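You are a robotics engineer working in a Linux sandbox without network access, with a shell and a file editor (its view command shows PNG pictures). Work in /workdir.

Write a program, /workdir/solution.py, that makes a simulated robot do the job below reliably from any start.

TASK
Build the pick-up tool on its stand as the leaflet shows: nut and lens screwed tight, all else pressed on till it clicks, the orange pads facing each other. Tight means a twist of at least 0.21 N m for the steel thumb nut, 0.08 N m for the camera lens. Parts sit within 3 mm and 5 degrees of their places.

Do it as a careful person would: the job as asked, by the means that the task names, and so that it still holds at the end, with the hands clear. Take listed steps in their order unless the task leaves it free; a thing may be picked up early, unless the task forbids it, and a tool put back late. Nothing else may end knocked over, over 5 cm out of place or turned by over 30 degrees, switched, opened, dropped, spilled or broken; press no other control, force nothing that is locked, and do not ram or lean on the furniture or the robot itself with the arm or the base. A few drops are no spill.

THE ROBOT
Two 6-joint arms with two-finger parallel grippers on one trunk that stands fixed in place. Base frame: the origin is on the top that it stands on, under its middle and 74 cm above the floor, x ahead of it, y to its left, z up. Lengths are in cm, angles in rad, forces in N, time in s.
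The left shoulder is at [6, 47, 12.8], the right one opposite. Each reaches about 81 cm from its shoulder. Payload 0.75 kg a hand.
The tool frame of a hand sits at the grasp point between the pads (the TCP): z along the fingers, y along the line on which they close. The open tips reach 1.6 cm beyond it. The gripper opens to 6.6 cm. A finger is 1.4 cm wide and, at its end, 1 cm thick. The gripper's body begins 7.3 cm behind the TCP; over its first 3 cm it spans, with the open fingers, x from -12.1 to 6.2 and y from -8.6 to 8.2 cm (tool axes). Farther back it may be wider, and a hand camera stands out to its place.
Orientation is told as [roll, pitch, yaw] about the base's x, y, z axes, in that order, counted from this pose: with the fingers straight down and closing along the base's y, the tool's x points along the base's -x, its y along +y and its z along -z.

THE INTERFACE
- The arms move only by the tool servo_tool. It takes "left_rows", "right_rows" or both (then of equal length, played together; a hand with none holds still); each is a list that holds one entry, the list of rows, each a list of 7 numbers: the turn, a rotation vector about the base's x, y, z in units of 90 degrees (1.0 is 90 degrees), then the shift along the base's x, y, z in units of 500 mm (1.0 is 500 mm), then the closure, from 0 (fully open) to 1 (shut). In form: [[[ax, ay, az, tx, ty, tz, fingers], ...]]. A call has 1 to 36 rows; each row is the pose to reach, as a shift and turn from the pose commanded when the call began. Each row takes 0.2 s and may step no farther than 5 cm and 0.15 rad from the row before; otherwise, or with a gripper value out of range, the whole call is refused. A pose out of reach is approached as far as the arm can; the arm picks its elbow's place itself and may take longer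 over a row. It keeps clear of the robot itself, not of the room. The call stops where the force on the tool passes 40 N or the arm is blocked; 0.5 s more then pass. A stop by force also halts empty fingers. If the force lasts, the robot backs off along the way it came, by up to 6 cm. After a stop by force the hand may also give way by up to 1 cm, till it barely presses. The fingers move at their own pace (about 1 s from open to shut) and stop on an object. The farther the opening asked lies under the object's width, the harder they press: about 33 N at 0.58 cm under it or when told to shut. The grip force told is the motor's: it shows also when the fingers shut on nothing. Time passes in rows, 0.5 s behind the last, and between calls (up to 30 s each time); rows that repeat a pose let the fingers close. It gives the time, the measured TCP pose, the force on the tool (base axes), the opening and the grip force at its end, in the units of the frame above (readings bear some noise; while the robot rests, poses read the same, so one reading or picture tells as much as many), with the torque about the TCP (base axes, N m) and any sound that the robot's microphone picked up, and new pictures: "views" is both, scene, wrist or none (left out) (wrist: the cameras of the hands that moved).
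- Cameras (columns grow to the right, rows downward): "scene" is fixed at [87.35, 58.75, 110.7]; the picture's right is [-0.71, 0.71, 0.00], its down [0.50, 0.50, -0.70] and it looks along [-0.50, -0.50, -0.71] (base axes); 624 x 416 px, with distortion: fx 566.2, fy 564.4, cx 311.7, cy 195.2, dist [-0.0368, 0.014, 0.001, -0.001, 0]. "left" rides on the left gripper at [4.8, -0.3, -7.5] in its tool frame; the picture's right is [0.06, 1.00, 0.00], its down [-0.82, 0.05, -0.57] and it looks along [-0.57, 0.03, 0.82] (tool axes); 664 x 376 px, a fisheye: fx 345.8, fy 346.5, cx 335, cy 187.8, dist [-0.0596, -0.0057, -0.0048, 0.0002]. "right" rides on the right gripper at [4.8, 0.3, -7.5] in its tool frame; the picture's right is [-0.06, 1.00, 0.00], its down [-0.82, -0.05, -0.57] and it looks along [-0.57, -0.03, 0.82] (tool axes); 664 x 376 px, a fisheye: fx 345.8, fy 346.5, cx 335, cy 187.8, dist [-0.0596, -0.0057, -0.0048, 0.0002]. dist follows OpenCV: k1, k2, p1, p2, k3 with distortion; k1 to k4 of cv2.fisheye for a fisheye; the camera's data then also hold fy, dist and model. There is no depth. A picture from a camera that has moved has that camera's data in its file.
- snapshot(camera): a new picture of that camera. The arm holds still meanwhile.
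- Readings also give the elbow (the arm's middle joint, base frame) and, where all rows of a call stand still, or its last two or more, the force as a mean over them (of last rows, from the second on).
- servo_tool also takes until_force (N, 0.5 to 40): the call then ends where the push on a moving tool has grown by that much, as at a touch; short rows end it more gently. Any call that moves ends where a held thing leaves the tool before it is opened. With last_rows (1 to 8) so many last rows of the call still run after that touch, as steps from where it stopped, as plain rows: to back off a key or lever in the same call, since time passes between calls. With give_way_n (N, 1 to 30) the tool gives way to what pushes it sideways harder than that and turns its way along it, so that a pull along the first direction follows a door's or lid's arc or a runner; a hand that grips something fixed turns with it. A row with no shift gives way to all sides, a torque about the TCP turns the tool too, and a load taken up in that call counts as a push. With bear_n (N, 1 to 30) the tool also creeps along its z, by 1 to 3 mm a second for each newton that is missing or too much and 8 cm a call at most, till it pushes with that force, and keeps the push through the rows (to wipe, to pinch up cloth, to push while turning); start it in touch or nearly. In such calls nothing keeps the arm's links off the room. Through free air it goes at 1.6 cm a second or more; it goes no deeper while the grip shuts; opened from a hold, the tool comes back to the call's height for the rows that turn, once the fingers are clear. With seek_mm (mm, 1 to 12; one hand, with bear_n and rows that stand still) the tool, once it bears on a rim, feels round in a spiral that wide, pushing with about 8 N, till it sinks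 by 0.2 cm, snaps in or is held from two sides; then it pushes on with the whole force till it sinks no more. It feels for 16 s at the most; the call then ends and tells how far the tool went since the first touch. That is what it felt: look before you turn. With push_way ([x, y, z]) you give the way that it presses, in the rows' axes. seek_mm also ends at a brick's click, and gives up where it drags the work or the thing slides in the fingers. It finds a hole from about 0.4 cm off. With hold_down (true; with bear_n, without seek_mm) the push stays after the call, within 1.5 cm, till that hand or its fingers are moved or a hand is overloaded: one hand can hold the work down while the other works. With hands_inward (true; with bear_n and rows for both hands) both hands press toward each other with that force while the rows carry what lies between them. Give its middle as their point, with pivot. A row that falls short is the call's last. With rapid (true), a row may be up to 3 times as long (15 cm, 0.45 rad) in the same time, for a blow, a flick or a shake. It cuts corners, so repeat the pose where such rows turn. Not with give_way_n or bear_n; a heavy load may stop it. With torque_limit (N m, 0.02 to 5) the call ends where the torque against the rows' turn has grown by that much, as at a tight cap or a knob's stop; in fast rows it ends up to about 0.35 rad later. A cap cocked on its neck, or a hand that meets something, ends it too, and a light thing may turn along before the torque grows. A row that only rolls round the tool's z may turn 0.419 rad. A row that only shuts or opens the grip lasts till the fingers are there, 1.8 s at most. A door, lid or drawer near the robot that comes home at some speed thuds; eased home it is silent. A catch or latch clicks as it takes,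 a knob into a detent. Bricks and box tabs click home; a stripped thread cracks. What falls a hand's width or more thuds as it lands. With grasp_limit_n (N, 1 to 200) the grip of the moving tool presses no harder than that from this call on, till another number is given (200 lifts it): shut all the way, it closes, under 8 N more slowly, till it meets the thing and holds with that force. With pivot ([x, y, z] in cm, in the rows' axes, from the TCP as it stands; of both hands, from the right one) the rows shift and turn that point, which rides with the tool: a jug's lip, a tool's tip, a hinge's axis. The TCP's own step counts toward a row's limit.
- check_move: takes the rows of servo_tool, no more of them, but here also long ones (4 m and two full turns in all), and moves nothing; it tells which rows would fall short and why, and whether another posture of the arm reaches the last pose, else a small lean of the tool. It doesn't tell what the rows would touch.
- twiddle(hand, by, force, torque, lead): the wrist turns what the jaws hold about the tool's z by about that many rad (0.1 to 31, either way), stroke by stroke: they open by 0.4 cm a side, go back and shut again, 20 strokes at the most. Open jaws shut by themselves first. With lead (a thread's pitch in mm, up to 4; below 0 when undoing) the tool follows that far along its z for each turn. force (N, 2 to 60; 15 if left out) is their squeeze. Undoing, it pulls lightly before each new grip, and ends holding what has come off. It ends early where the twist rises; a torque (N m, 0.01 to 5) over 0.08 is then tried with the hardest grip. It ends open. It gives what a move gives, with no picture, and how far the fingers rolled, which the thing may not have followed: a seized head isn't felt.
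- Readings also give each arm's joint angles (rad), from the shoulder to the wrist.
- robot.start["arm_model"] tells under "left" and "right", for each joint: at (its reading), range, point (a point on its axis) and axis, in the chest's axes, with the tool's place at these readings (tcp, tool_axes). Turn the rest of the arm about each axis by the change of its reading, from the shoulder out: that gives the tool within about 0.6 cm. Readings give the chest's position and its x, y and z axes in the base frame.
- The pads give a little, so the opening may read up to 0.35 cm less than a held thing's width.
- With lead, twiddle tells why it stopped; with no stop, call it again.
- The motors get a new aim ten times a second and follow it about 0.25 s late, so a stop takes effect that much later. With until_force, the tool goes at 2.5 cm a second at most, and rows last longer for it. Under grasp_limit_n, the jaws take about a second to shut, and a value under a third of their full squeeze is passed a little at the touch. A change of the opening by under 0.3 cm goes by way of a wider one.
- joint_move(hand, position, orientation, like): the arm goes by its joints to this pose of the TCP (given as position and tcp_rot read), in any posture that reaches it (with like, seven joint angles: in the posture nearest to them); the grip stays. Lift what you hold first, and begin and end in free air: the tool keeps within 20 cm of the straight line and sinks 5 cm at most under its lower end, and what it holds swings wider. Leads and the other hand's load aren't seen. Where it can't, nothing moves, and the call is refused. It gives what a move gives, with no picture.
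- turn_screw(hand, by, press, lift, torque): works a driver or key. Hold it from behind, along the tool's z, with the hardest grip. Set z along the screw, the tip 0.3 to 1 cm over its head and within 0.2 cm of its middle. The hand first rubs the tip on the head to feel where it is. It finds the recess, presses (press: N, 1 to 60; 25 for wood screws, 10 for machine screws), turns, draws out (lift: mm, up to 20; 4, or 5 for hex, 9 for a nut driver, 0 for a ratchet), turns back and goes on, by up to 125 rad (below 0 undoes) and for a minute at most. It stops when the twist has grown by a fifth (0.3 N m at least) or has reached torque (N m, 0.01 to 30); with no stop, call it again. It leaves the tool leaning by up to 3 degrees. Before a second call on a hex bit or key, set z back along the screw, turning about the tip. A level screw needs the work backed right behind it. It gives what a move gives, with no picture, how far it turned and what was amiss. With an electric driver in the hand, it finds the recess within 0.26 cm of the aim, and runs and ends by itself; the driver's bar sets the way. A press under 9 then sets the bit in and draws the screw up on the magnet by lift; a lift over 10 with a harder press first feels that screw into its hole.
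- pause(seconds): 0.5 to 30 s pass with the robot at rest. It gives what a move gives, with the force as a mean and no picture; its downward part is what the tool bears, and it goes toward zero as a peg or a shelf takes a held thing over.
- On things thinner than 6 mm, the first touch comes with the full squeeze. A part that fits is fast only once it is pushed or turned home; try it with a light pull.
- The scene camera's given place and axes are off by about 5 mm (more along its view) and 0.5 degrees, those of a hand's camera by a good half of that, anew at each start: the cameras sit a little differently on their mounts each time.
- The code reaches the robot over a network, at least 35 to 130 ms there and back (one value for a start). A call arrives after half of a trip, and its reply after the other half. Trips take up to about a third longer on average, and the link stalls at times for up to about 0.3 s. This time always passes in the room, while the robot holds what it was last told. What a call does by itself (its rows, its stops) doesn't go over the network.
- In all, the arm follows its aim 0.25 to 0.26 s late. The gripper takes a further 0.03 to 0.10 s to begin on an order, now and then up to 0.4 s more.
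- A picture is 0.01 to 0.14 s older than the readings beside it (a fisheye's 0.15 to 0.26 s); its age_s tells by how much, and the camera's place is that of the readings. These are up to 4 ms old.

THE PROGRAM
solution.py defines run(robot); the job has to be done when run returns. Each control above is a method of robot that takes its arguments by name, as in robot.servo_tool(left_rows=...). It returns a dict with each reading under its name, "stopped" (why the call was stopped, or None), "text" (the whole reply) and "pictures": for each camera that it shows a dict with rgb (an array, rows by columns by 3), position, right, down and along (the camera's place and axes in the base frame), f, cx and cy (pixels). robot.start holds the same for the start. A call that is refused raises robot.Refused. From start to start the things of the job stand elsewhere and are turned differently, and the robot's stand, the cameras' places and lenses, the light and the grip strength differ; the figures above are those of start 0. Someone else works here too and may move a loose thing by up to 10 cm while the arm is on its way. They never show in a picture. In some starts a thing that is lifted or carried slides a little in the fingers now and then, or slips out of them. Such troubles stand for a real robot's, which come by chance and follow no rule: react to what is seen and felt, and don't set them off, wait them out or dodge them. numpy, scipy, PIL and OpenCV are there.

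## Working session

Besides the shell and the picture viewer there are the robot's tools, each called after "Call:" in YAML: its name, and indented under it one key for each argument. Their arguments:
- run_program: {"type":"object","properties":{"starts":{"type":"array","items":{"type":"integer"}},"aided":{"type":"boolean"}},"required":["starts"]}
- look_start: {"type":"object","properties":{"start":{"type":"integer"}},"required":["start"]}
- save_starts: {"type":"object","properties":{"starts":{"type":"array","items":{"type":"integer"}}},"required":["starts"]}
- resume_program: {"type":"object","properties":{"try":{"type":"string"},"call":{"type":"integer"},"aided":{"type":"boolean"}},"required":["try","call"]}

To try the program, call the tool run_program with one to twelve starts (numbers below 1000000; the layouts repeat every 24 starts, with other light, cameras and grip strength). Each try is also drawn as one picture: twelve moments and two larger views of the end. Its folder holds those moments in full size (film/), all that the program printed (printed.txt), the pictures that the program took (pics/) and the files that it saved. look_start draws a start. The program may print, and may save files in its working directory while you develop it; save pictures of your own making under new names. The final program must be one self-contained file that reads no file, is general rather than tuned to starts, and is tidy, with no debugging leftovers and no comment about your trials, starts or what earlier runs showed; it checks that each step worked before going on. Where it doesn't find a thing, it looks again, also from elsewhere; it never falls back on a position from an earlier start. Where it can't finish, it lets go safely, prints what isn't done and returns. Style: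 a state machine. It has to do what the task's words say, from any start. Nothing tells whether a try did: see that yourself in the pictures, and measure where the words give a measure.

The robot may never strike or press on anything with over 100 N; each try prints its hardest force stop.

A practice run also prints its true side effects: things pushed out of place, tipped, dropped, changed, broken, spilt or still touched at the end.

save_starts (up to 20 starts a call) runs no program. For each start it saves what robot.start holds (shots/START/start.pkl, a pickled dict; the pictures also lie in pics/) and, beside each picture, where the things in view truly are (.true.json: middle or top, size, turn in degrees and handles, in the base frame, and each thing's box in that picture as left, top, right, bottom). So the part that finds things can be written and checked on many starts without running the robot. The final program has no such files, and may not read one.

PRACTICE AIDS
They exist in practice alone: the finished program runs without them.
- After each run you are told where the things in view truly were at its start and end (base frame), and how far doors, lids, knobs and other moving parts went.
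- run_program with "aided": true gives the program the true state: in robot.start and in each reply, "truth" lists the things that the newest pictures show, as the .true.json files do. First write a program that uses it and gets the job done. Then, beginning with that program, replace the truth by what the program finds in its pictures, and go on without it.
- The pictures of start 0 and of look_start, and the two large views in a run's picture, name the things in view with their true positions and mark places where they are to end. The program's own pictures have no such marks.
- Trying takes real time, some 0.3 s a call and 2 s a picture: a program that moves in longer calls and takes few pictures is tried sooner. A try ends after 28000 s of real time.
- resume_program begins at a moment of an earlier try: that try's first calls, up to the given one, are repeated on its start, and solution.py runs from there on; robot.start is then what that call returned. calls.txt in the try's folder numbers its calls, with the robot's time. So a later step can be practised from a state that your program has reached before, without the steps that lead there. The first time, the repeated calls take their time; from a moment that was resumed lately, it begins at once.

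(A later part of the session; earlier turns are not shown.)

```bash
cd /workdir; cat src/j_job.py
```

```text
# ----------------------------------------------------------------------------------------
# The job, as a state machine
# ----------------------------------------------------------------------------------------

Step = namedtuple("Step", "kind base place")
STEPS = [
    Step("plate", "stand", flat(0, 0, STAND_TOP)),
    Step("nut", "stand", flat(0, 0, STAND_TOP + 2.4)),
    Step("blue coupling", "plate", flat(0.8, -3.8, 0.8)),
    Step("red coupling", "plate", flat(-2.6, -3.8, 0.8)),
    Step("vacuum block", "plate", flat(6.2, 3.3, 0.8)),
    Step("gripper body", "plate", flat(6.2, -1.8, 0.8)),
    Step("camera", "plate", flat(-6.6, 0, 0.8)),
    Step("lens", "camera", flat(0, 0, 4.45)),
    Step("cup", "vacuum block", flat(-1.6, 0, 5.45)),
    Step("cup", "vacuum block", flat(1.6, 0, 5.45)),
    Step("finger", "gripper body", flat(-1.6, 0, 4.05)),
    Step("finger", "gripper body", flat(1.6, 0, 4.05, np.pi)),
    Step("ring light", "lens", flat(0, 0, 2.05)),
    Step("diffuser", "ring light", flat(0, 0, 0.9)),
]

State = Enum("State", "SURVEY SEARCH CHOOSE PICK SET_DOWN INSERT CHECK PRESS TIGHTEN RESEAT RECOVER PARK END")


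class Job:
    """Each state is a method that does its work and gives the next state; any trouble leads to RECOVER."""

    MOST_TROUBLES = 12

    def __init__(self, robot):
        self.cell = Cell(robot)
        self.mounted, self.spots, self.reseated = [], [], []
        self.plan = self.home = self.handled = None
        self.troubles, self.moves, self.pushes, self.surveyed, self.fast = 0, 0, 0, False, False

    def run(self, state=State.SURVEY):
        while state is not State.END:
            try:
                state = getattr(self, state.name.lower())()
            except (Trouble, self.cell.robot.Refused) as trouble:
                print(f"Trouble: {trouble}.")
                self.troubles += 1
                state = State.RECOVER if self.troubles < self.MOST_TROUBLES + 4 else State.END
        left = [step.kind for step in STEPS[len(self.mounted):]]
        if left:
            print("Not mounted:", ", ".join(left))
        if self.unclipped() > 0:
            print("Not all the mounted parts are clicked in.")
        elif not left:
            print("The tool is built.")

    def unclipped(self):
        """How many of the mounted parts have come unclipped, by the sounds that were heard."""
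        return sum(clicks(part.kind) for part in self.mounted) - sum(arm.snaps - arm.pops for arm in self.cell.arms)

    def lose(self, part):
        """Gives up the belief on where a part is, so that it will be searched for."""
        if part in self.cell.things:
            self.cell.drop(part)
            self.spots.append(part.at[:3, 3] * (1, 1, 0))

    def survey(self):
        self.cell.survey()
        self.surveyed = True
        return State.SEARCH

    def search(self):
        self.plan, spots, self.spots = None, self.spots, []
        needed = [kind for step in STEPS[len(self.mounted):][:1] for kind in (step.kind, step.base)]
        self.cell.search(needed, spots)
        if needed and not (self.loose_parts() and self.cell.all_of(needed[1])):
            print("Not found:", ", ".join(self.cell.missing()))
            return State.PARK
        return State.CHOOSE

    def loose_parts(self):
        """The parts at hand for the next step."""
        return [part for part in self.cell.all_of(STEPS[len(self.mounted)].kind) if part not in self.mounted]

    def seat(self, ahead=0):
        step = STEPS[len(self.mounted) + ahead]
        return Seat(self.cell.all_of(step.base)[0], step.place)

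    def plan_for(self, part, ahead=0):
        return Planner(self.cell, part).mounting(self.seat(ahead), 5 + 8 * self.moves)

    def sequel_cost(self, plan):
        """The cost of mounting the other part of a pair after the one of this plan."""
        part = plan.part
        at, part.at = part.at, self.seat().at()
        sequel = self.plan_for(next(other for other in self.loose_parts() if other is not part), 1)
        part.at = at
        return sequel.cost if sequel else 99

    def as_built(self, count):
        """Stand-ins for the parts of the first steps, in the places that they are to have."""
        things = self.cell.all_of("stand")
        for step in STEPS[:count]:
            base = next(thing for thing in things if thing.kind == step.base)
            things.append(Thing(step.kind, base.at @ step.place, base))
        return things[1:]

    def rescue(self):
        """A plan to move a part from where the tool, as it grows, would keep the hands off it; if there is one."""
        cell = self.cell
        for kind, count in {step.kind: count for count, step in enumerate(STEPS) if count}.items():
            for part in (part for part in cell.all_of(kind) if gap(part, cell.all_of("stand")[0]) < 6):
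                later, planner = Planner(cell, part, self.as_built(count)).gripping(), Planner(cell, part)
                cost = later.cost if later else np.inf
                now = planner.gripping() if cost > 11 else None
                if now and now.cost < cost - 4 and (plan := planner.best_allowed(planner.movings([]))):
                    return plan
        return None

    def choose(self):
        self.plan = None
        if self.unclipped() <= 0:
            self.reseated = []
        elif len(self.reseated) < 16:
            return State.RESEAT
        if len(self.mounted) == len(STEPS) or self.troubles >= self.MOST_TROUBLES:
            return State.PARK
        self.plan = self.rescue() if not self.mounted and self.moves < 4 else None
        if self.plan:
            return State.PICK
        parts = self.loose_parts()
        plans = list(filter(None, map(self.plan_for, parts)))
        if not plans:
            self.troubles += 3
            for part in parts:
                self.lose(part)
            raise Trouble(f"no hand can get at the {parts[0].kind}")
        self.plan = priced(plans, self.sequel_cost)[0] if len(plans) > 1 else plans[0]
        return State.PICK

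    def pick(self):
        self.handled = self.plan.part
        self.handled.base = None
        self.cell.approach(self.plan, self.handled.merit - 0.07 - 0.04 * min(self.troubles, 4))
        self.home = Seat(None, self.handled.at)
        self.cell.lift(self.plan)
        return State.INSERT if self.plan.seat.base else State.SET_DOWN

    def set_down(self):
        self.cell.set_down(self.plan.arm, self.plan.seat)
        self.lose(self.plan.part)
        self.troubles, self.moves = self.troubles + 1, self.moves + 1
        return State.SEARCH

    def insert(self):
        cell, arm, part, seat = self.cell, self.plan.arm, self.plan.part, self.plan.seat
        self.pushes = 0
        self.fast = cell.insert(arm, seat) or part.kind == "plate"
        cell.withdraw(arm, cell.let_go(arm, seat, resting_height(part.kind)))
        return State.CHECK

    def check(self):
        """A part that sits in its place is made fast if it is not yet; any other is taken up anew."""
        part = self.plan.part
        height = 0.3 if self.fast else HANDLING[part.kind].inside + 0.1
        if not self.cell.sits(self.plan.arm, part, self.plan.seat, height) or not self.fast and self.pushes == 2:
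            print(f"Trouble: the {part.kind} does not sit in its place.")
            self.troubles, part.base = self.troubles + 2, None
            if part.support < GOOD_FIT:
                self.lose(part)
            return State.SEARCH
        if not self.fast:
            return State.TIGHTEN if part.kind in THREADS else State.PRESS
        self.mounted.append(part)
        self.troubles, self.moves, self.cell.failed = 0, 0, []
        return State.SEARCH

    def press(self):
        self.pushes += 1
        self.fast = self.cell.push_home(self.plan.arm, self.plan.part)
        if self.fast:
            self.cell.rest_on(self.plan.part, self.plan.seat)
        return State.CHECK

    def tighten(self):
        self.cell.screw(self.plan.arm, self.plan.part, self.plan.seat)
        self.fast = True
        return State.CHECK

    def reseat(self):
        """Tries the clipped parts in turn, first those near and under the part that was handled last."""
        part = min((part for part in self.mounted if clicks(part.kind)),
                   key=lambda part: 2 * self.reseated.count(part) + 1.2 * len(part.stack()) + max(0, gap(part, self.handled) + 3))
        self.reseated.append(part)
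        plan = Planner(self.cell, part).gripping()
        if not plan or self.cell.reseat(plan):
            self.reseated += [part] * 2
        return State.CHOOSE

    def recover(self):
        cell, plan = self.cell, self.plan
        for arm in cell.arms:
            cell.back_off(arm)
        if plan and plan.arm.held:
            if self.troubles % 4 == 0 or self.troubles >= self.MOST_TROUBLES or 0 < plan.part.support < HELD_FIT:
                self.plan = plan._replace(seat=self.home)
                cell.failed.append((plan.arm, self.home.at() @ plan.grip))
            return State.INSERT if self.plan.seat.base else State.SET_DOWN
        if self.troubles >= self.MOST_TROUBLES:
            return State.PARK
        if plan and plan.part in cell.things:
            if plan.part.base:
                return State.CHECK
            cell.failed.append((plan.arm, plan.part.at @ plan.grip))
            self.lose(plan.part)
        return State.SEARCH if self.surveyed else State.SURVEY

    def park(self):
        for arm in self.cell.arms:
            self.cell.park(arm)
        return State.END


def run(robot):
    Job(robot).run()
```

```bash
cd /workdir; cat src/a_base.py src/b_models.py src/d_kin.py src/f_arm.py
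```

```text
from collections import namedtuple
from enum import Enum
from functools import cache
from itertools import product

import cv2
import numpy as np
from numpy.lib.stride_tricks import sliding_window_view
from scipy.linalg import block_diag
from scipy.ndimage import distance_transform_edt
from scipy.spatial.transform import Rotation

# ----------------------------------------------------------------------------------------
# Poses (4x4 matrices, cm) and twists (turn, shift)
# ----------------------------------------------------------------------------------------

DEG = np.pi / 180
X, Y, Z = np.eye(3)
DOWN = np.diag([-1.0, 1.0, -1.0])


def turn(vector):
    return cv2.Rodrigues(np.asarray(vector, float))[0]


def turn_vector(matrix):
    return Rotation.from_matrix(matrix).as_rotvec()


def pose(position=(0, 0, 0), rotation=None):
    out = np.eye(4)
    out[:3, 3] = position
    if rotation is not None:
        out[:3, :3] = rotation
    return out


def flat(x, y, z=0.0, yaw=0.0):
    return pose((x, y, z), turn(Z * yaw))


def inverse(p):
    return pose(-p[:3, :3].T @ p[:3, 3], p[:3, :3].T)


def apply(p, points):
    return np.asarray(points, float) @ p[:3, :3].T + p[:3, 3]


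def moved(p, twist):
    """The pose after a twist given in its own axes."""
    return p @ pose(twist[3:], turn(twist[:3]))


def twist_between(a, b):
    d = inverse(a) @ b
    return np.r_[turn_vector(d[:3, :3]), d[:3, 3]]


def adjoint(p):
    """Carries a twist from the axes of p into the axes that p is given in."""
    out = np.zeros((6, 6))
    out[:3, :3] = out[3:, 3:] = p[:3, :3]
    out[3:, :3] = np.cross(p[:3, 3], p[:3, :3].T).T
    return out


def yaw_of(p):
    return np.arctan2(p[1, 0], p[0, 0])


def wrap(angle, period=2 * np.pi):
    return (angle + period / 2) % period - period / 2


def unit(v):
    return v / (np.linalg.norm(v, axis=-1, keepdims=True) + 1e-12)


def spaced(start, end, pitch):
    return np.linspace(start, end, int(np.ceil((end - start) / pitch)) + 1)


def spread(turns_deg, shifts):
    """Covariance of a twist from its standard deviations."""
    return np.diag(np.r_[np.ones(3) * turns_deg * DEG, np.ones(3) * shifts] ** 2)
TABLE_COLOUR = np.array([110.0, 140.0, 170.0])
COLOURS = {  # side, top
    "alu": ((90, 91, 92), (172, 173, 176)),
    "grey": ((70, 72, 75), (119, 122, 123)),
    "steel": ((70, 84, 98), (178, 180, 180)),
    "stand": ((45, 53, 63), (75, 85, 100)),
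    "black": ((28, 33, 38), (52, 55, 57)),
    "white": ((140, 148, 153), (215, 223, 234)),
    "red": ((115, 38, 41), (175, 68, 66)),
    "blue": ((33, 65, 135), (66, 108, 192)),
    "green": ((35, 90, 52), (70, 153, 92)),
    "orange": ((165, 85, 40), (190, 118, 66)),
    "brass": ((80, 78, 45), (168, 142, 68)),
    "yellow": ((138, 133, 36), (175, 170, 75)),
    "glass": ((62, 67, 110), (62, 67, 110)),
    "slate": ((58, 73, 93), (128, 136, 148)),
    "socket": ((33, 34, 35), (68, 70, 71)),
    "hole": ((50, 50, 53), (50, 50, 53)),
}
MATERIALS = list(COLOURS)
FACE_COLOURS = np.array(list(COLOURS.values()), float)


def both(make):
    return make(-1) + make(1)


def coupling(colour):
    return disc("steel", 1.39, 0, 1.44) + disc(colour, 1.39, 1.44, 2.5) + disc("hole", 0.56, 2.5, 2.51)


def nipple(colour, x):
    return disc(colour, 1.76, 0.8, 0.82, x, -3.8) + disc("brass", 0.6, 0.8, 1.7, x, -3.8)


STAND_TOP = 4.3
MODELS = {
    "stand": (box("stand", 16.3, 9.0, 0, 0.8) + disc("stand", 4.7, 0.8, 3.45) + disc("steel", 6.2, 3.45, STAND_TOP)
              + disc("steel", 0.6, STAND_TOP, 7.96) + disc("steel", 0.44, STAND_TOP, 5.55, 0, 2.6)
              + box("yellow", 7.0, 1.25, 0.8, 0.81, 0, -3.6)
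              + both(lambda s: box("stand", 0.95, 7.95, 0.8, STAND_TOP, 7.2 * s)
                     + box("stand", 2.0, 1.8, 0, 0.35, 9.15 * s))),
    "plate": (box("alu", 19, 9.6, 0, 0.8) + disc("alu", 3.8, 0.8, 2.4) + disc("hole", 0.66, 2.4, 2.41)
              + disc("hole", 0.6, 0.8, 0.81, 0, 2.6) + nipple("red", -2.6) + nipple("blue", 0.8)
              + rim("alu", 4.7, 4.7, 0.3, 0.8, 1.4, -6.6) + rim("alu", 5.9, 3.3, 0.3, 0.8, 1.4, 6.2, -1.8)
              + rim("alu", 5.7, 2.5, 0.3, 0.8, 1.4, 6.2, 3.3)),
    "nut": disc("steel", 1.6, 0, 0.7) + disc("steel", 2.75, 0.7, 1.9) + disc("hole", 0.64, 1.9, 1.91),
    "blue coupling": coupling("blue"),
    "red coupling": coupling("red"),
    "vacuum block": (box("brass", 5, 1.8, 0, 2.33)
                     + both(lambda s: disc("steel", 1.0, 2.33, 5.39, 1.6 * s) + disc("steel", 0.44, 5.39, 6.1, 1.6 * s))),
    "gripper body": (box("slate", 5.2, 2.6, 0, 4.0)
                     + both(lambda s: rim("socket", 1.64, 2.04, 0.28, 4.0, 4.8, 1.6 * s)
                            + box("black", 3.8, 0.02, 2.2, 2.8, 0, 1.3 * s))),
    "camera": (box("black", 4, 4, 0, 4.42) + disc("steel", 3.42, 4.42, 5.0, bore=2.58)
               + both(lambda s: box("yellow", 2.65, 0.02, 1.94, 3.17, 0, 2 * s)
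                      + box("yellow", 0.02, 2.65, 1.94, 3.17, 2 * s))),
    "lens": (disc("black", 2.5, 0, 0.83) + disc("black", 3.87, 0.83, 2.09) + disc("black", 3.35, 2.09, 3.3)
             + disc("black", 3.35, 3.3, 3.6, bore=2.84) + disc("glass", 2.84, 3.3, 3.31)),
    "cup": disc("green", 1.34, 0, 1.14) + disc("green", 1.52, 1.14, 1.71) + disc("green", 1.82, 1.71, 1.9),
    "finger": box("steel", 0.98, 1.38, 0, 4.4) + box("orange", 0.31, 1.38, 2.87, 4.4, 0.645),
    "ring light": (disc("black", 5.78, 0, 0.94, bore=3.5) + disc("black", 5.1, 0.94, 1.6, bore=3.5)
                   + disc("yellow", 4.65, 1.6, 1.61, bore=3.96)),
    "diffuser": disc("white", 5.77, 0, 0.75, bore=5.3) + disc("white", 5.77, 0.75, 1.1, bore=3.15),
    "rest": box("grey", 9, 4, 0, 0.45) + both(lambda s: rim("grey", 1.8, 2.25, 0.3, 0.45, 1.4, 2.15 * s)),
    "pole": disc("alu", 11.5, 0, 4.5) + disc("black", 9.5, 4.5, 12) + disc("slate", 6, 12, 90),
    "arm base": disc("black", 20, 0, 1.5) + disc("black", 14, 1.5, 17),
}
SHAPES = {kind: Shape(pieces) for kind, pieces in MODELS.items()}
# ----------------------------------------------------------------------------------------
# The arm's kinematics (six joints; the left arm's turning joints are mirrored to the right's sense)
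# ----------------------------------------------------------------------------------------

UPPER_ARM = np.array([5.95, 0.0, 30.0])
FOREARM = 30.0
HAND = 19.98


def chain(shoulder, q):
    """The tool's pose, and a point on and the direction of each joint's axis."""
    waist = turn(Z * q[0])
    upper = waist @ turn(Y * q[1])
    fore = upper @ turn(Y * q[2])
    rolled = fore @ turn(Z * q[3])
    tool = rolled @ turn(Y * q[4]) @ turn(Z * q[5])
    elbow = shoulder + upper @ UPPER_ARM
    wrist = elbow + fore[:, 2] * FOREARM
    points = np.array([shoulder, shoulder, elbow, wrist, wrist, wrist])
    axes = np.array([Z, waist[:, 1], waist[:, 1], fore[:, 2], rolled[:, 1], tool[:, 2]])
    return pose(wrist + tool[:, 2] * HAND, tool), points, axes


def joints_for(shoulder, tool):
    wrist = tool[:3, 3] - tool[:3, 2] * HAND - shoulder
    upper, slant = np.linalg.norm(UPPER_ARM), np.arctan2(UPPER_ARM[0], UPPER_ARM[2])
    bend = np.arccos(np.clip((wrist @ wrist - upper ** 2 - FOREARM ** 2) / (2 * upper * FOREARM), -1, 1))
    lift = (np.arctan2(np.hypot(*wrist[:2]), wrist[2]) - slant
            - np.arctan2(FOREARM * np.sin(bend), upper + FOREARM * np.cos(bend)))
    waist = np.arctan2(wrist[1], wrist[0])
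    rest = (turn(Z * waist) @ turn(Y * (lift + bend + slant))).T @ tool[:3, :3]
    return np.array([waist, lift, bend + slant, np.arctan2(rest[1, 2], rest[0, 2]),
                     np.arccos(np.clip(rest[2, 2], -1, 1)), np.arctan2(rest[2, 1], -rest[2, 0])])
# ----------------------------------------------------------------------------------------
# An arm: readings, its camera, and motion in spite of soft joints
# ----------------------------------------------------------------------------------------

FULL_OPENING = 6.6
TIP = 1.5
MOST_ROWS = 36


class Trouble(Exception):
    """A step did not go as it should."""


class Arm:
    DEAD_BAND = np.array([5, 10, 4.5, 3, 2.5, 5]) * 1e-3
    STIFFNESS = np.array([85, 265, 227, 48, 42, 10.4])
    OFFSETS = np.array([1.5, 1.5, 1.5, 1.5, 1.5, 4.0]) * DEG
    WOBBLE = np.array([0.06, 0.08, 0.08, 0.15, 0.15, 0.2]) * DEG

    def __init__(self, robot, side, belief):
        self.robot, self.side, self.belief = robot, side, belief
        self.sign = 1 if side == "left" else -1
        self.shoulder = np.array([6.0, 47.0 * self.sign, 12.8])
        self.lens = Lens(robot.start["pictures"][side])
        axes = np.array([[0.06 * self.sign, 0.998, 0], [-0.817, 0.049 * self.sign, -0.575],
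                         [-0.574, 0.034 * self.sign, 0.818]]).T
        self.mount = pose((4.75, -0.29 * self.sign, -7.55), Rotation.from_matrix(axes).as_matrix())
        self.offsets, self.wobble, self.lead, self.sag = np.zeros((4, 6))
        self.closure, self.q, self.held, self.width = 0.0, None, None, 0.0
        self.snaps = self.pops = 0
        belief.reset(self, block_diag(np.diag(self.OFFSETS ** 2), np.diag(self.WOBBLE ** 2), spread(0.3, 0.25)))
        self.take(robot.start)
        self.aim = joints_for(self.shoulder, pose(robot.start[side + "_position"], DOWN))
        self.free = True

    def correct(self, change):
        self.offsets = self.offsets + change[:6]
        self.wobble = self.wobble + change[6:12]
        self.mount = moved(self.mount, change[12:])

    def take(self, reply):
        """Notes the readings; the farther the joints have moved, the less is known of their wobble."""
        side = self.side
        rotation = Rotation.from_euler("xyz", reply[side + "_tcp_rot"]).as_matrix() @ DOWN
        q = joints_for(self.shoulder, pose(reply[side + "_position"], rotation))
        if self.q is not None:
            way = np.abs(q - self.q)
            kept = np.exp(-way / 0.15 - way.max() / 0.6)
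            self.wobble = self.wobble * kept
            noise = np.r_[np.ones(6) * way.max() * (0.015 * DEG) ** 2, (1 - kept ** 2) * self.WOBBLE ** 2, np.zeros(6)]
            self.belief.evolve(self, np.r_[np.ones(6), kept, np.ones(6)], np.diag(noise))
        self.q, self.reply = q, reply
        self.opening = reply[side + "_gripper_width"]
        return reply

    @property
    def tool(self):
        return self.tool_at(self.q)

    def tool_at(self, q):
        return chain(self.shoulder, q + self.offsets + self.wobble)[0]

    def joints(self, tool):
        """The readings at which the tool truly has this pose."""
        return joints_for(self.shoulder, tool) - self.offsets - self.wobble

    def joint_twists(self, frame):
        """How the tool moves with each joint, as twists in the axes of a frame."""
        _, points, axes = chain(self.shoulder, self.q + self.offsets + self.wobble)
        return adjoint(inverse(frame)) @ np.c_[axes, np.cross(points, axes)].T

    def sight(self, thing):
        """The thing's pose as the camera should see it, and how that depends on what the belief holds."""
        if thing.holder is self:
            seen_at, by_joints = inverse(self.mount) @ thing.at, np.zeros((6, 6))
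        else:
            seen_at, by_joints = inverse(self.tool @ self.mount) @ thing.at, self.joint_twists(thing.at)
        return seen_at, {thing: np.eye(6), self: -np.hstack([by_joints, by_joints, adjoint(inverse(seen_at))])}

    def look(self):
        picture = self.robot.snapshot(camera=self.side)["pictures"][self.side]
        return View(picture, self.lens, self.mount, self.opening)

    def rows(self, path):
        start = chain(self.shoulder, self.aim)[0]
        rows, before = [], np.zeros(3)
        for q in path:
            tool = chain(self.shoulder, q)[0]
            vector = turn_vector(tool[:3, :3] @ start[:3, :3].T)
            before = min(vector, vector - 2 * np.pi * unit(vector), key=lambda v: np.linalg.norm(v - before))
            rows.append(np.r_[before / (np.pi / 2), (tool[:3, 3] - start[:3, 3]) / 50, self.closure].tolist())
        return {self.side + "_rows": [rows]}

    def paced(self, start, stops, share=1.0):
        """The stops, with as many rows between them as keep each step within a share of what a row may take."""
        path = []
        for end in stops:
            tools = [chain(self.shoulder, q)[0] for q in np.linspace(start, end, 2 + int(np.abs(end - start).max() / 0.2))]
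            steps = np.array([twist_between(a, b) for a, b in zip(tools, tools[1:])])
            turning = 0.4 if np.abs(end - start)[:5].max() < 1e-9 else 0.14
            longest = max(np.linalg.norm(steps[:, :3], axis=1).max() / turning, np.linalg.norm(steps[:, 3:], axis=1).max() / 4.6)
            path += list(np.linspace(start, end, 2 + int(len(steps) * longest / share))[1:])
            start = end
        return path

    def play(self, path, **options):
        """Moves the joints' aim along a path; true if it was run to its end."""
        path = self.paced(self.aim, path)
        for first in range(0, len(path), MOST_ROWS):
            part = path[first:first + MOST_ROWS]
            reply = self.take(self.robot.servo_tool(**self.rows(part), views="none", **options))
            stopped = bool(reply["stopped"]) or "out of reach" in reply["text"]
            self.aim, self.free = self.q if stopped else part[-1], False
            heard = reply.get("heard") or ""
            self.snaps, self.pops = self.snaps + heard.count("snap"), self.pops + heard.count("pop")
            if self.held and (self.opening < 0.55 * self.width or "left the tool" in (reply["stopped"] or "")):
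                raise Trouble(f"the {self.part_with().kind} slipped out of the {self.side} hand")
            if stopped:
                return False
        return True

    def part_with(self):
        """Notes that the hand no longer holds its part; gives the part."""
        part, self.held = self.held, None
        part.at, part.holder = self.tool @ part.at, None
        return part

    def aims(self, path):
        """The aims that take the joints along a path: ahead of them by their sag and their dead band."""
        if self.free:
            self.sag = self.aim - self.q - self.lead
        aims = []
        for before, q in zip([self.q] + path, path):
            self.lead = np.clip(self.lead + 3 * (q - before), -self.DEAD_BAND, self.DEAD_BAND)
            aims.append(q + self.lead + self.sag)
        return aims

    def follow(self, path, holds=1, **options):
        """Moves the joints along a path in free air; true if they got to its end."""
        aims = self.aims(path)
        self.free = self.play(aims + aims[-1:] * holds, **options)
        return self.free

    def load(self, force):
        """How far the aim must be from the joints for the hand to push with a force."""
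        return force @ self.joint_twists(pose(self.tool[:3, 3]))[3:] / 100 / self.STIFFNESS

    def nudge(self, shift, yaw=0.0):
        """The joints' change for a short shift of the fingertips by the shoulder's lift and the wrist alone.

        Unlike a straight move, it keeps its line even where a joint sticks or the hand is held up.
        """
        joints, change = [1, 3, 4, 5], np.zeros(6)
        twists = self.joint_twists(pose(apply(self.tool, Z * TIP)))
        change[joints] = np.linalg.solve(twists[2:, joints], np.r_[yaw, shift])
        return change

    def ramp(self, aim, rows, holds=1, **options):
        return self.play(list(np.linspace(self.aim, aim, rows + 1)[1:]) + [aim] * holds, **options)

    def roll(self, angle, rows=1, holds=0, **options):
        return self.ramp(self.aim + np.r_[np.zeros(5), angle], rows, holds, **options)

    def reset_aim(self):
        """Makes the aim known again by naming a pose outright."""
        goal = chain(self.shoulder, self.q + self.sag)[0]
        angles = Rotation.from_matrix(goal[:3, :3] @ DOWN).as_euler("xyz")
        aim = self.q + self.sag
        self.take(self.robot.joint_move(hand=self.side, position=goal[:3, 3].tolist(), orientation=angles.tolist(),
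                                        like=list(self.reply[self.side + "_joint angles"])))
        self.aim, self.free = aim, False

    def line(self, goal, step, start=None):
        """Joint readings along a straight line to a pose."""
        start = self.tool if start is None else start
        shift, turning = goal[:3, 3] - start[:3, 3], turn_vector(goal[:3, :3] @ start[:3, :3].T)
        n = int(max(np.linalg.norm(shift) / step, np.linalg.norm(turning) / 0.11)) + 1
        return [self.joints(pose(start[:3, 3] + shift * k / n, turn(turning * k / n) @ start[:3, :3]))
                for k in range(1, n + 1)]

    def glide(self, goal, step=3.0, **options):
        return self.follow(self.line(goal, step), **options)

    def can_follow(self, path, more=()):
        few = [path[k] for k in np.unique(np.linspace(0, len(path) - 1, 30).astype(int))] + list(more)
        try:
            return "every row is in reach" in self.robot.check_move(**self.rows(np.array(few) + self.sag))["text"]
        except self.robot.Refused:
            return False

    def hold(self, rows, **options):
        free = self.free
        done = self.play([self.aim] * rows, **options)
        self.free = free and done
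        return done

    def grip(self, opening, **options):
        self.set_jaws(opening)
        return self.hold(1, **options)

    def set_jaws(self, opening):
        """Sets the opening that the next rows ask for."""
        self.closure = float(np.clip(1 - opening / FULL_OPENING, 0, 1))

    # Moves near and in touch

    def reaching(self, point, tip=Z * TIP):
        """The hand's pose, shifted so that a point of it lies at a point of the room."""
        return pose(point - apply(self.tool, tip)) @ self.tool

    def miss(self, goal):
        """The shift that the fingertips, or the foot of what they hold, still lack to a pose."""
        foot = self.held.at[:3, 3] if self.held else Z * TIP
        return apply(goal, foot) - apply(self.tool, foot)

    def hover(self, goal, height):
        """Goes to where the shoulder's lift alone will bring the hand down to a pose, and comes there from above."""
        high, low = (self.joints(goal) + self.nudge(Z * h) for h in (height + 1.5, height))
        rows = len(self.line(raised(goal, height + 1.5), 0.5))
        self.follow([*np.linspace(self.q, high, rows + 1)[1:], *np.linspace(high, low, 6)[1:]], holds=1)

    def steer(self, goal, drop, guided):
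        """The joints' change that lets the hand down and halves its sideways miss; a guided hand is left some slack."""
        aside, yaw = self.miss(goal)[:2], yaw_of(goal @ inverse(self.tool))
        aside = unit(aside) * max(0, np.linalg.norm(aside) - 0.1 * guided)
        return self.nudge(np.r_[aside / 2, -drop], np.sign(yaw) * max(0, abs(yaw) - 0.015 * guided) / 2)

    def sink(self, goal, guide=0.0):
        """Lets the hand down in short steps; true if it got to a pose or something clicked.

        Below the height of the guide, what it holds is led by what it enters.
        """
        snaps, lowest, patience = self.snaps, -self.miss(goal)[2], 8
        while (height := -self.miss(goal)[2]) > 0.06 and self.snaps == snaps:
            if height < lowest - 0.1:
                lowest, patience = height, max(patience, 5)
            if not patience or not self.ramp(self.aim + self.steer(goal, 0.2 * (patience > 2), height < guide), 2, 0):
                return False
            patience -= 1
        return True

    def press(self, goal, most):
        """Pushes down ever harder, with at most this force, till something clicks or the hand is at a pose."""
        rest, snaps, height, force = self.aim, self.snaps, -self.miss(goal)[2], 3
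        while force <= most and height > 0 and self.snaps == snaps:
            if not self.ramp(rest + self.load(-Z * force), 2):
                break
            before, height = height, -self.miss(goal)[2]
            rest = rest + self.steer(goal, before - height, True)
            force += 3 * (before - height < 0.1)
        self.ramp(rest, 2, 0)
```

```bash
cd /workdir; cat src/i_cell.py
```

```text
# ----------------------------------------------------------------------------------------
# The skills of the hands
# ----------------------------------------------------------------------------------------

TOUCH, GENTLE, HARD = 2, 3.5, 200
LOOKOUTS = [(22, 10, 40), (18, 26, 40), (22, 34, -40), (18, 18, -140)]


def resting_height(kind):
    """How far above its seat a part is let go."""
    return THREADS[kind].start if kind in THREADS else 0.0


def clicks(kind):
    return kind != "plate" and kind not in THREADS


class Cell(World):
    def __init__(self, robot):
        super().__init__(robot)
        self.failed = []

    def travel(self, arm, goal):
        self.make_way(arm)
        self.go(arm, goal)

    def make_way(self, arm):
        for other in self.arms:
            if other is not arm:
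                self.park(other)

    def park(self, arm):
        goal = downward(28, 40 * arm.sign, 22, 0)
        if np.linalg.norm((arm.tool - goal)[:3, 3]) > 3:
            self.go(arm, goal)

    def go(self, arm, goal):
        path = next(filter(arm.can_follow, routes(arm, within_reach(arm, goal), self.obstacles())), None)
        if path is None:
            raise Trouble(f"the {arm.side} hand has no way there")
        if not arm.follow(path, holds=2):
            raise Trouble(f"the {arm.side} arm stopped on its way")
        if np.abs(arm.aim - arm.q).max() > 0.06:
            arm.sag = np.clip(arm.sag, -0.02, 0.02)
            arm.reset_aim()
            arm.glide(within_reach(arm, goal), 0.5, holds=2)

    def allowed(self, arm, tool, slack=0.0):
        """Whether the robot's guard against meeting itself lets the arm come down to a pose, and so far round it."""
        self.make_way(arm)
        around = [arm.joints(flat(*(slack * turn(Z * angle) @ (1, 0, -0.7))) @ tool) for angle in QUARTERS if slack]
        for via in ([], [downward(26, 20 * arm.sign, 22, 0)]):
            stops = [within_reach(arm, raised(end, max(0, 20 - end[2, 3]))) for end in (arm.tool, *via, tool)]
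            path = arm.paced(arm.q, [arm.joints(stop) for stop in stops], 2) + arm.line(tool, 2, stops[-1])
            if arm.can_follow(path, around):
                return True
        return False

    # Looking

    def lookouts(self, sweep):
        """Poses from which the hands' cameras see the whole bench; each sweep looks from elsewhere."""
        for arm in self.arms:
            for x, y, yaw in LOOKOUTS[::arm.sign]:
                yield arm, downward(x + 2 * sweep, (y - 4 * sweep) * arm.sign, 26 - 2 * sweep,
                                    (yaw + (0, -35, 25)[sweep]) * arm.sign * DEG, 22 * DEG)

    def survey(self):
        shots, sighted = [], set()
        for arm, goal in self.lookouts(0):
            self.travel(arm, goal)
            view = arm.look()
            if arm not in sighted and sight_fingers(arm, view):
                sighted.add(arm)
            self.discover(arm, view)
            shots.append(Shot(arm, arm.q, view))
        self.prune()
        self.surroundings = Surroundings(shots, self.things + self.fixtures[:1])
        self.follow_up(shots)
        self.surroundings = Surroundings(shots, self.things + self.fixtures[:1])

    def look_at(self, spot, distance, leans=(20, 8, -6), unlike=None):
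        """Takes a picture of a spot with the hand that gets there most easily, from elsewhere than another shot."""
        obstacles, choices = self.obstacles(), []
        for arm, yaw, lean, back in product(self.arms, ROUND[::2], leans, (0, 7)):
            tool = downward(0, 0, 0, yaw, lean * DEG)
            tool[:3, 3] = spot - apply(tool, arm.mount[:3, 3] + (distance + back) * np.array([-0.34, 0, 0.94]))
            cost, eye = hand_cost(arm, tool, FULL_OPENING, obstacles), apply(tool, arm.mount[:3, 3])
            jaws = apply(tool, jaw_points(FULL_OPENING))
            if cost < 12 and min(self.surroundings.room(jaws), obstacles.room(jaws) - 1) > 1:
                cost += back / 2 + (leans[0] - lean) / 15 + np.abs(arm.joints(tool) - arm.q).max() / 2
                cost += 6 * (obstacles.room(np.linspace(spot, eye, 16)[2:]) < 0.5)
                cost += max(0, 12 - np.linalg.norm(eye - unlike.camera()[:3, 3])) / 3 if unlike else 0
                choices.append((cost, arm, tool))
        for _, arm, tool in sorted(choices, key=lambda choice: choice[0])[:16]:
            if self.allowed(arm, tool):
                arm.set_jaws(FULL_OPENING)
                self.travel(arm, tool)
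                return [self.observe(arm)]
        return []

    def inspect(self, spot, distance, hints, least):
        """Looks at a spot from above and aslant, and notes the missing things that both pictures bear out."""
        for shot in self.look_at(spot, distance):
            scan = self.scan(shot)
            guesses = scan.reweigh(hints, 8, 0.5) + scan.guesses(self.missing(), least - 0.15)
            guesses = [guess for guess in guesses if guess[0] > least - 0.07 and near(guess, spot) and self.vacant(*guess[1:])]
            for other in self.look_at(spot, distance, (-14, -2, 10), shot) if guesses else ():
                guesses = [((first[0] + second[0]) / 2, *first[1:]) for first, second in zip(guesses, self.scan(other).reweigh(guesses, 3, 0.2))]
            for merit, kind, at in distinct(guesses, least):
                if self.vacant(kind, at):
                    self.add(kind, at, resting_doubt(at, 2, 4, 0.25, 0.15)).merit = min(merit, SURE)

    def follow_up(self, shots, least=SURE - 0.03):
        """Takes a close look at whatever the pictures hint at of the missing things, however they lie."""
        hints, tried = [hint for shot in shots for hint in self.scan(shot).guesses(self.missing(), least - 0.15)], []
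        for hint in distinct(hints, 0):
            _, kind, at = hint
            if len(tried) < 2 + len(shots) // 2 and self.vacant(kind, at) and not any(near(hint, spot) for spot in tried):
                tried.append(apply(at, SHAPES[kind].middle))
                close = sorted((hint for hint in hints if near(hint, tried[-1])), key=lambda hint: -hint[0])
                self.inspect(tried[-1], 19 + SHAPES[kind].radius, close[:4], least)

    def search(self, kinds, spots):
        """Looks about the spots for whatever is missing, then all over the bench while one of these kinds is.

        Each sweep is content with a fainter likeness.
        """
        for spot in spots:
            if self.missing():
                self.follow_up(self.look_at(spot, 30))
        for sweep in range(3):
            shots = []
            for arm, goal in self.lookouts(sweep):
                if set(kinds) & set(self.missing()) and self.allowed(arm, goal):
                    self.travel(arm, goal)
                    shots.append(self.observe(arm))
                    self.follow_up(shots[-1:], SURE + 0.05)
            if set(kinds) & set(self.missing()):
                self.follow_up(shots, SURE - 0.07 * (sweep + 1))

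    # Picking and putting

    def clearance(self, part, tool):
        """How far the jaws must rise from a pose to be clear of a part."""
        return top_of(part.shape, part.at) - apply(tool, jaw_points(2))[:, 2].min()

    def overhead(self, tool, least, room=1.5):
        """The hand lifted from a pose by at least so much, and till it has this room to open wide among the things."""
        obstacles = self.obstacles()
        poses = [above(tool, least + more) for more in range(12)]
        return next((at for at in poses if obstacles.room(apply(at, jaw_points(FULL_OPENING))) > room), poses[-1])

    def approach(self, plan, least):
        """Brings the open jaws round a part, making sure on the way that it is still there."""
        arm, part = plan.arm, plan.part
        clear = self.clearance(part, part.at @ plan.grip)
        arm.set_jaws(FULL_OPENING)
        self.travel(arm, self.overhead(part.at @ plan.grip, clear + 4, 2.7))
        if self.merit(self.observe(arm, [part]), part) < least:
            raise Trouble(f"the {part.kind} is not where it was")
        arm.grip(plan.width + 1.2)
        arm.glide(above(part.at @ plan.grip, clear + 0.7), 0.8, holds=2)
        if self.merit(self.observe(arm), part) < least - 0.3:
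            raise Trouble(f"the {part.kind} is not where it was")
        arm.glide(part.at @ plan.grip, 0.25)
        if arm.reply["stopped"] or np.linalg.norm(arm.miss(part.at @ plan.grip)) > 0.55:
            raise Trouble(f"the hand did not get down to the {part.kind}")
        arm.grip(0, grasp_limit_n=HARD)
        if abs(arm.opening - plan.width + 0.1) > 0.45:
            raise Trouble(f"the grip on the {part.kind} failed")

    def lift(self, plan):
        arm, part = plan.arm, plan.part
        part.at = inverse(arm.tool) @ part.at
        part.at[1, 3] -= (part.at @ plan.grip)[1, 3]
        part.holder, part.base, arm.held, arm.width = arm, None, part, arm.opening
        carry = adjoint(inverse(part.at))
        self.belief.reset(part, carry @ spread([0.7, 1.5, 1], [0.12, 0.05, 0.12]) @ carry.T)
        arm.glide(raised(arm.tool, 3), 0.8)

    def holding(self, arm, seat, height=0.0):
        """The hand's pose that has the held part at a height above its seat."""
        return seat.at(height) @ inverse(arm.held.at)

    def height(self, arm, seat):
        return -arm.miss(self.holding(arm, seat))[2]

    def set_down(self, arm, seat):
        """Puts the held part on the bench."""
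        self.travel(arm, self.holding(arm, seat, 3))
        self.observe(arm)
        arm.hover(self.holding(arm, seat), 0.8)
        arm.sink(self.holding(arm, seat, -0.3), 0.6)
        self.withdraw(arm, self.let_go(arm, seat))

    def insert(self, arm, seat):
        """Puts the held part on its counterpart and presses it as far as the grip allows; true if it clicked.

        A part that goes on another that is only clipped in is held gently: when it snaps home out of a
        hard grip, it jerks the other loose.
        """
        part, snaps = arm.held, arm.snaps
        how, delicate = HANDLING[part.kind], seat.base.kind not in ("stand", "plate")
        level = how.entry - 0.7 if part.kind == "plate" else resting_height(part.kind) - 0.15
        self.travel(arm, self.holding(arm, seat, how.entry + 3))
        if delicate:
            arm.grip(0, grasp_limit_n=GENTLE)
        self.observe(arm)
        arm.hover(self.holding(arm, seat, level), how.entry - level + 1.1)
        self.observe(arm)
        arm.sink(self.holding(arm, seat, level), how.entry - level - 0.15)
        if part.kind == "plate" and self.height(arm, seat) < how.entry - 0.3:
            arm.glide(self.holding(arm, seat, -0.1), 0.12)
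        elif clicks(part.kind) and not delicate and arm.snaps == snaps and self.height(arm, seat) < how.entry + 0.2:
            arm.press(self.holding(arm, seat, -0.3), 18)
        if arm.snaps == snaps:
            self.observe(arm)
            miss = arm.miss(self.holding(arm, seat))
            if -miss[2] > how.inside or np.hypot(*miss[:2]) > 0.25 or clicks(part.kind) and not how.pressing:
                raise Trouble(f"the {part.kind} does not go in")
        return arm.snaps > snaps

    def let_go(self, arm, seat, height=0.0):
        """Opens the jaws a little, leaving the held part at a height above its seat; gives the part."""
        part = arm.part_with()
        self.rest_on(part, seat, height)
        arm.grip(arm.opening + 1.1)
        return part

    def rest_on(self, part, seat, height=0.0):
        if seat.base:
            part.at = seat.at(height) @ flat(0, 0, 0, yaw_of(inverse(seat.at()) @ part.at) * (symmetry(part.kind) > 4))
        part.base = seat.base
        self.belief.reset(part, spread(1, 0.1))

    def withdraw(self, arm, part):
        arm.glide(self.overhead(arm.tool, self.clearance(part, arm.tool) + 1.5), 0.7, holds=2)

    def push_home(self, arm, part):
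        """Presses with the fingertips on top of a part that is below them; true if it clicked."""
        snaps = arm.snaps
        arm.grip(HANDLING[part.kind].pressing)
        lowest_edge = (0.25 + np.clip(-4 * arm.tool[2, 0], -0.6, 0.6), 0, TIP)
        goal = arm.reaching(apply(part.at, Z * part.shape.high[2]), lowest_edge)
        arm.hover(goal, 1.0)
        arm.sink(raised(goal, -0.5), 0.5)
        if arm.snaps == snaps:
            arm.press(raised(goal, -0.9), 21)
        arm.glide(self.overhead(goal, 2), 0.7)
        arm.grip(FULL_OPENING)
        return arm.snaps > snaps

    def sits(self, arm, part, seat, height):
        """Whether the hand's camera shows a part upright on its seat, or no more than a height above it."""
        tall = part.shape.high[2]
        for rise in (0, 4):
            if rise:
                arm.glide(within_reach(arm, above(arm.tool, rise)), holds=2)
            shot = self.observe(arm, [part])
            off = inverse(seat.at()) @ part.at
            top = apply(off, Z * tall) - Z * tall
            if (np.hypot(*top[:2]) < 0.22 + 0.04 * tall and top[2] < height and tilt_of(off) < (5 + 4 / part.shape.radius) * DEG
                    and (part.support > GOOD_FIT or self.merit(shot, part) > 0.7)):
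                return True
        return False

    def back_off(self, arm):
        """Frees a hand from whatever it has met; a part that it carries stays in it."""
        if arm.closure > 0.95:
            arm.grip(0 if arm.held else arm.opening + 1.1, grasp_limit_n=HARD)
        if arm.tool[2, 3] < 18:
            arm.glide(within_reach(arm, raised(arm.tool, 4)), 0.5, holds=2)

    def reseat(self, plan):
        """Grips a mounted part and, unless that alone makes it click, lifts it a little and presses it home anew."""
        arm, before = plan.arm, plan.arm.snaps - plan.arm.pops
        self.approach(plan, 0)
        rest, home, snaps = arm.aim, arm.tool, arm.snaps
        for _ in range(3):
            if arm.snaps - arm.pops > before or arm.snaps > snaps:
                break
            for step in range(1, 20):
                if arm.miss(home)[2] > -0.18:
                    arm.ramp(rest + arm.nudge(Z * 0.2 * step), 2, 0)
            arm.ramp(rest, 4)
            if arm.snaps == snaps:
                arm.press(raised(home, -0.4), 21)
        arm.grip(plan.width + 1.1)
        self.withdraw(arm, plan.part)
        return arm.snaps - arm.pops > before or arm.snaps > snaps

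    # Screwing

    def stroke_range(self, arm, part):
        """Between which angles the wrist can roll round a part that stands between the open jaws."""
        obstacles = self.obstacles(part)

        def crowding(q):
            tool = arm.tool_at(q)
            return hand_cost(arm, tool, arm.opening, obstacles) - min(strain(arm, tool), 99)

        for most in (3, 1, 0.3, np.inf):
            ends = []
            for step in np.outer((-0.1, 0.1), np.eye(6)[5]):
                q = arm.q
                while crowding(q + step) < most:
                    q = q + step
                ends.append(q)
            if ends[1][5] - ends[0][5] > 1.2 and arm.can_follow(arm.paced(arm.q, ends)):
                return max(ends[0][5], -2.8), min(ends[1][5], 2.8)
        raise Trouble(f"the hand has no room to turn the {part.kind}")

    def wind_back(self, arm, part, angle):
        """Rolls the open jaws to an angle and lets them down round a part, so that the arm will follow its thread."""
        lifted = arm.aim + arm.nudge(Z * 1.5)
        roll = np.eye(6)[5] * (angle - arm.aim[5])
        arm.play([lifted, lifted + roll, arm.aim + arm.nudge(Z * 0.4) + roll])
        if not arm.sink(arm.reaching(apply(part.at, Z * HANDLING[part.kind].tips))):
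            raise Trouble(f"the hand did not get down to the {part.kind}")

    def stroke(self, arm, angle, rows, squeeze, twist):
        """Grips a part, turns it clockwise under a light push and eases off; gives the angle and whether it resisted."""
        rest, start = arm.aim, arm.q[5]
        arm.grip(0, grasp_limit_n=TOUCH)
        arm.ramp(rest + arm.load(-Z * 7), 2, 0, grasp_limit_n=squeeze)
        arm.roll(angle, rows, torque_limit=twist)
        resisted, angle = "torque" in (arm.reply["stopped"] or ""), arm.q[5] - start
        arm.ramp(np.r_[rest[:5], arm.q[5]], 1, 0)
        return angle, resisted

    def screw(self, arm, part, seat):
        """Turns a part that stands below the open jaws till it resists the full twist twice running."""
        thread, opening = THREADS[part.kind], arm.opening
        length, twists = 2 * np.pi * thread.start / thread.pitch, thread.tight
        upright = downward(*apply(part.at, Z * (HANDLING[part.kind].tips + TIP)), yaw_of(arm.tool @ pose(rotation=DOWN)))
        arm.hover(upright, 0.4)
        low, high = self.stroke_range(arm, part)
        turned, resistances = 0.0, 0
        while turned < length + 20:
            part.at = seat.at(max(0, thread.start * (1 - turned / length)))
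            self.wind_back(arm, part, low)
            if resistances or turned > length + 5:
                angle, resisted = self.stroke(arm, 1.0, 25, thread.hard, twists[0])
                if not resisted and turned > length:
                    twists = twists[1:] or twists
            else:
                angle, resisted = self.stroke(arm, high - low, 1, thread.squeeze, thread.snug)
            arm.grip(opening)
            turned, resistances = turned + max(angle, 0.5), (resistances + 1) * resisted
            if resistances == 3:
                part.at = seat.at()
                return self.withdraw(arm, part)
        raise Trouble(f"the {part.kind} does not get tight")
```

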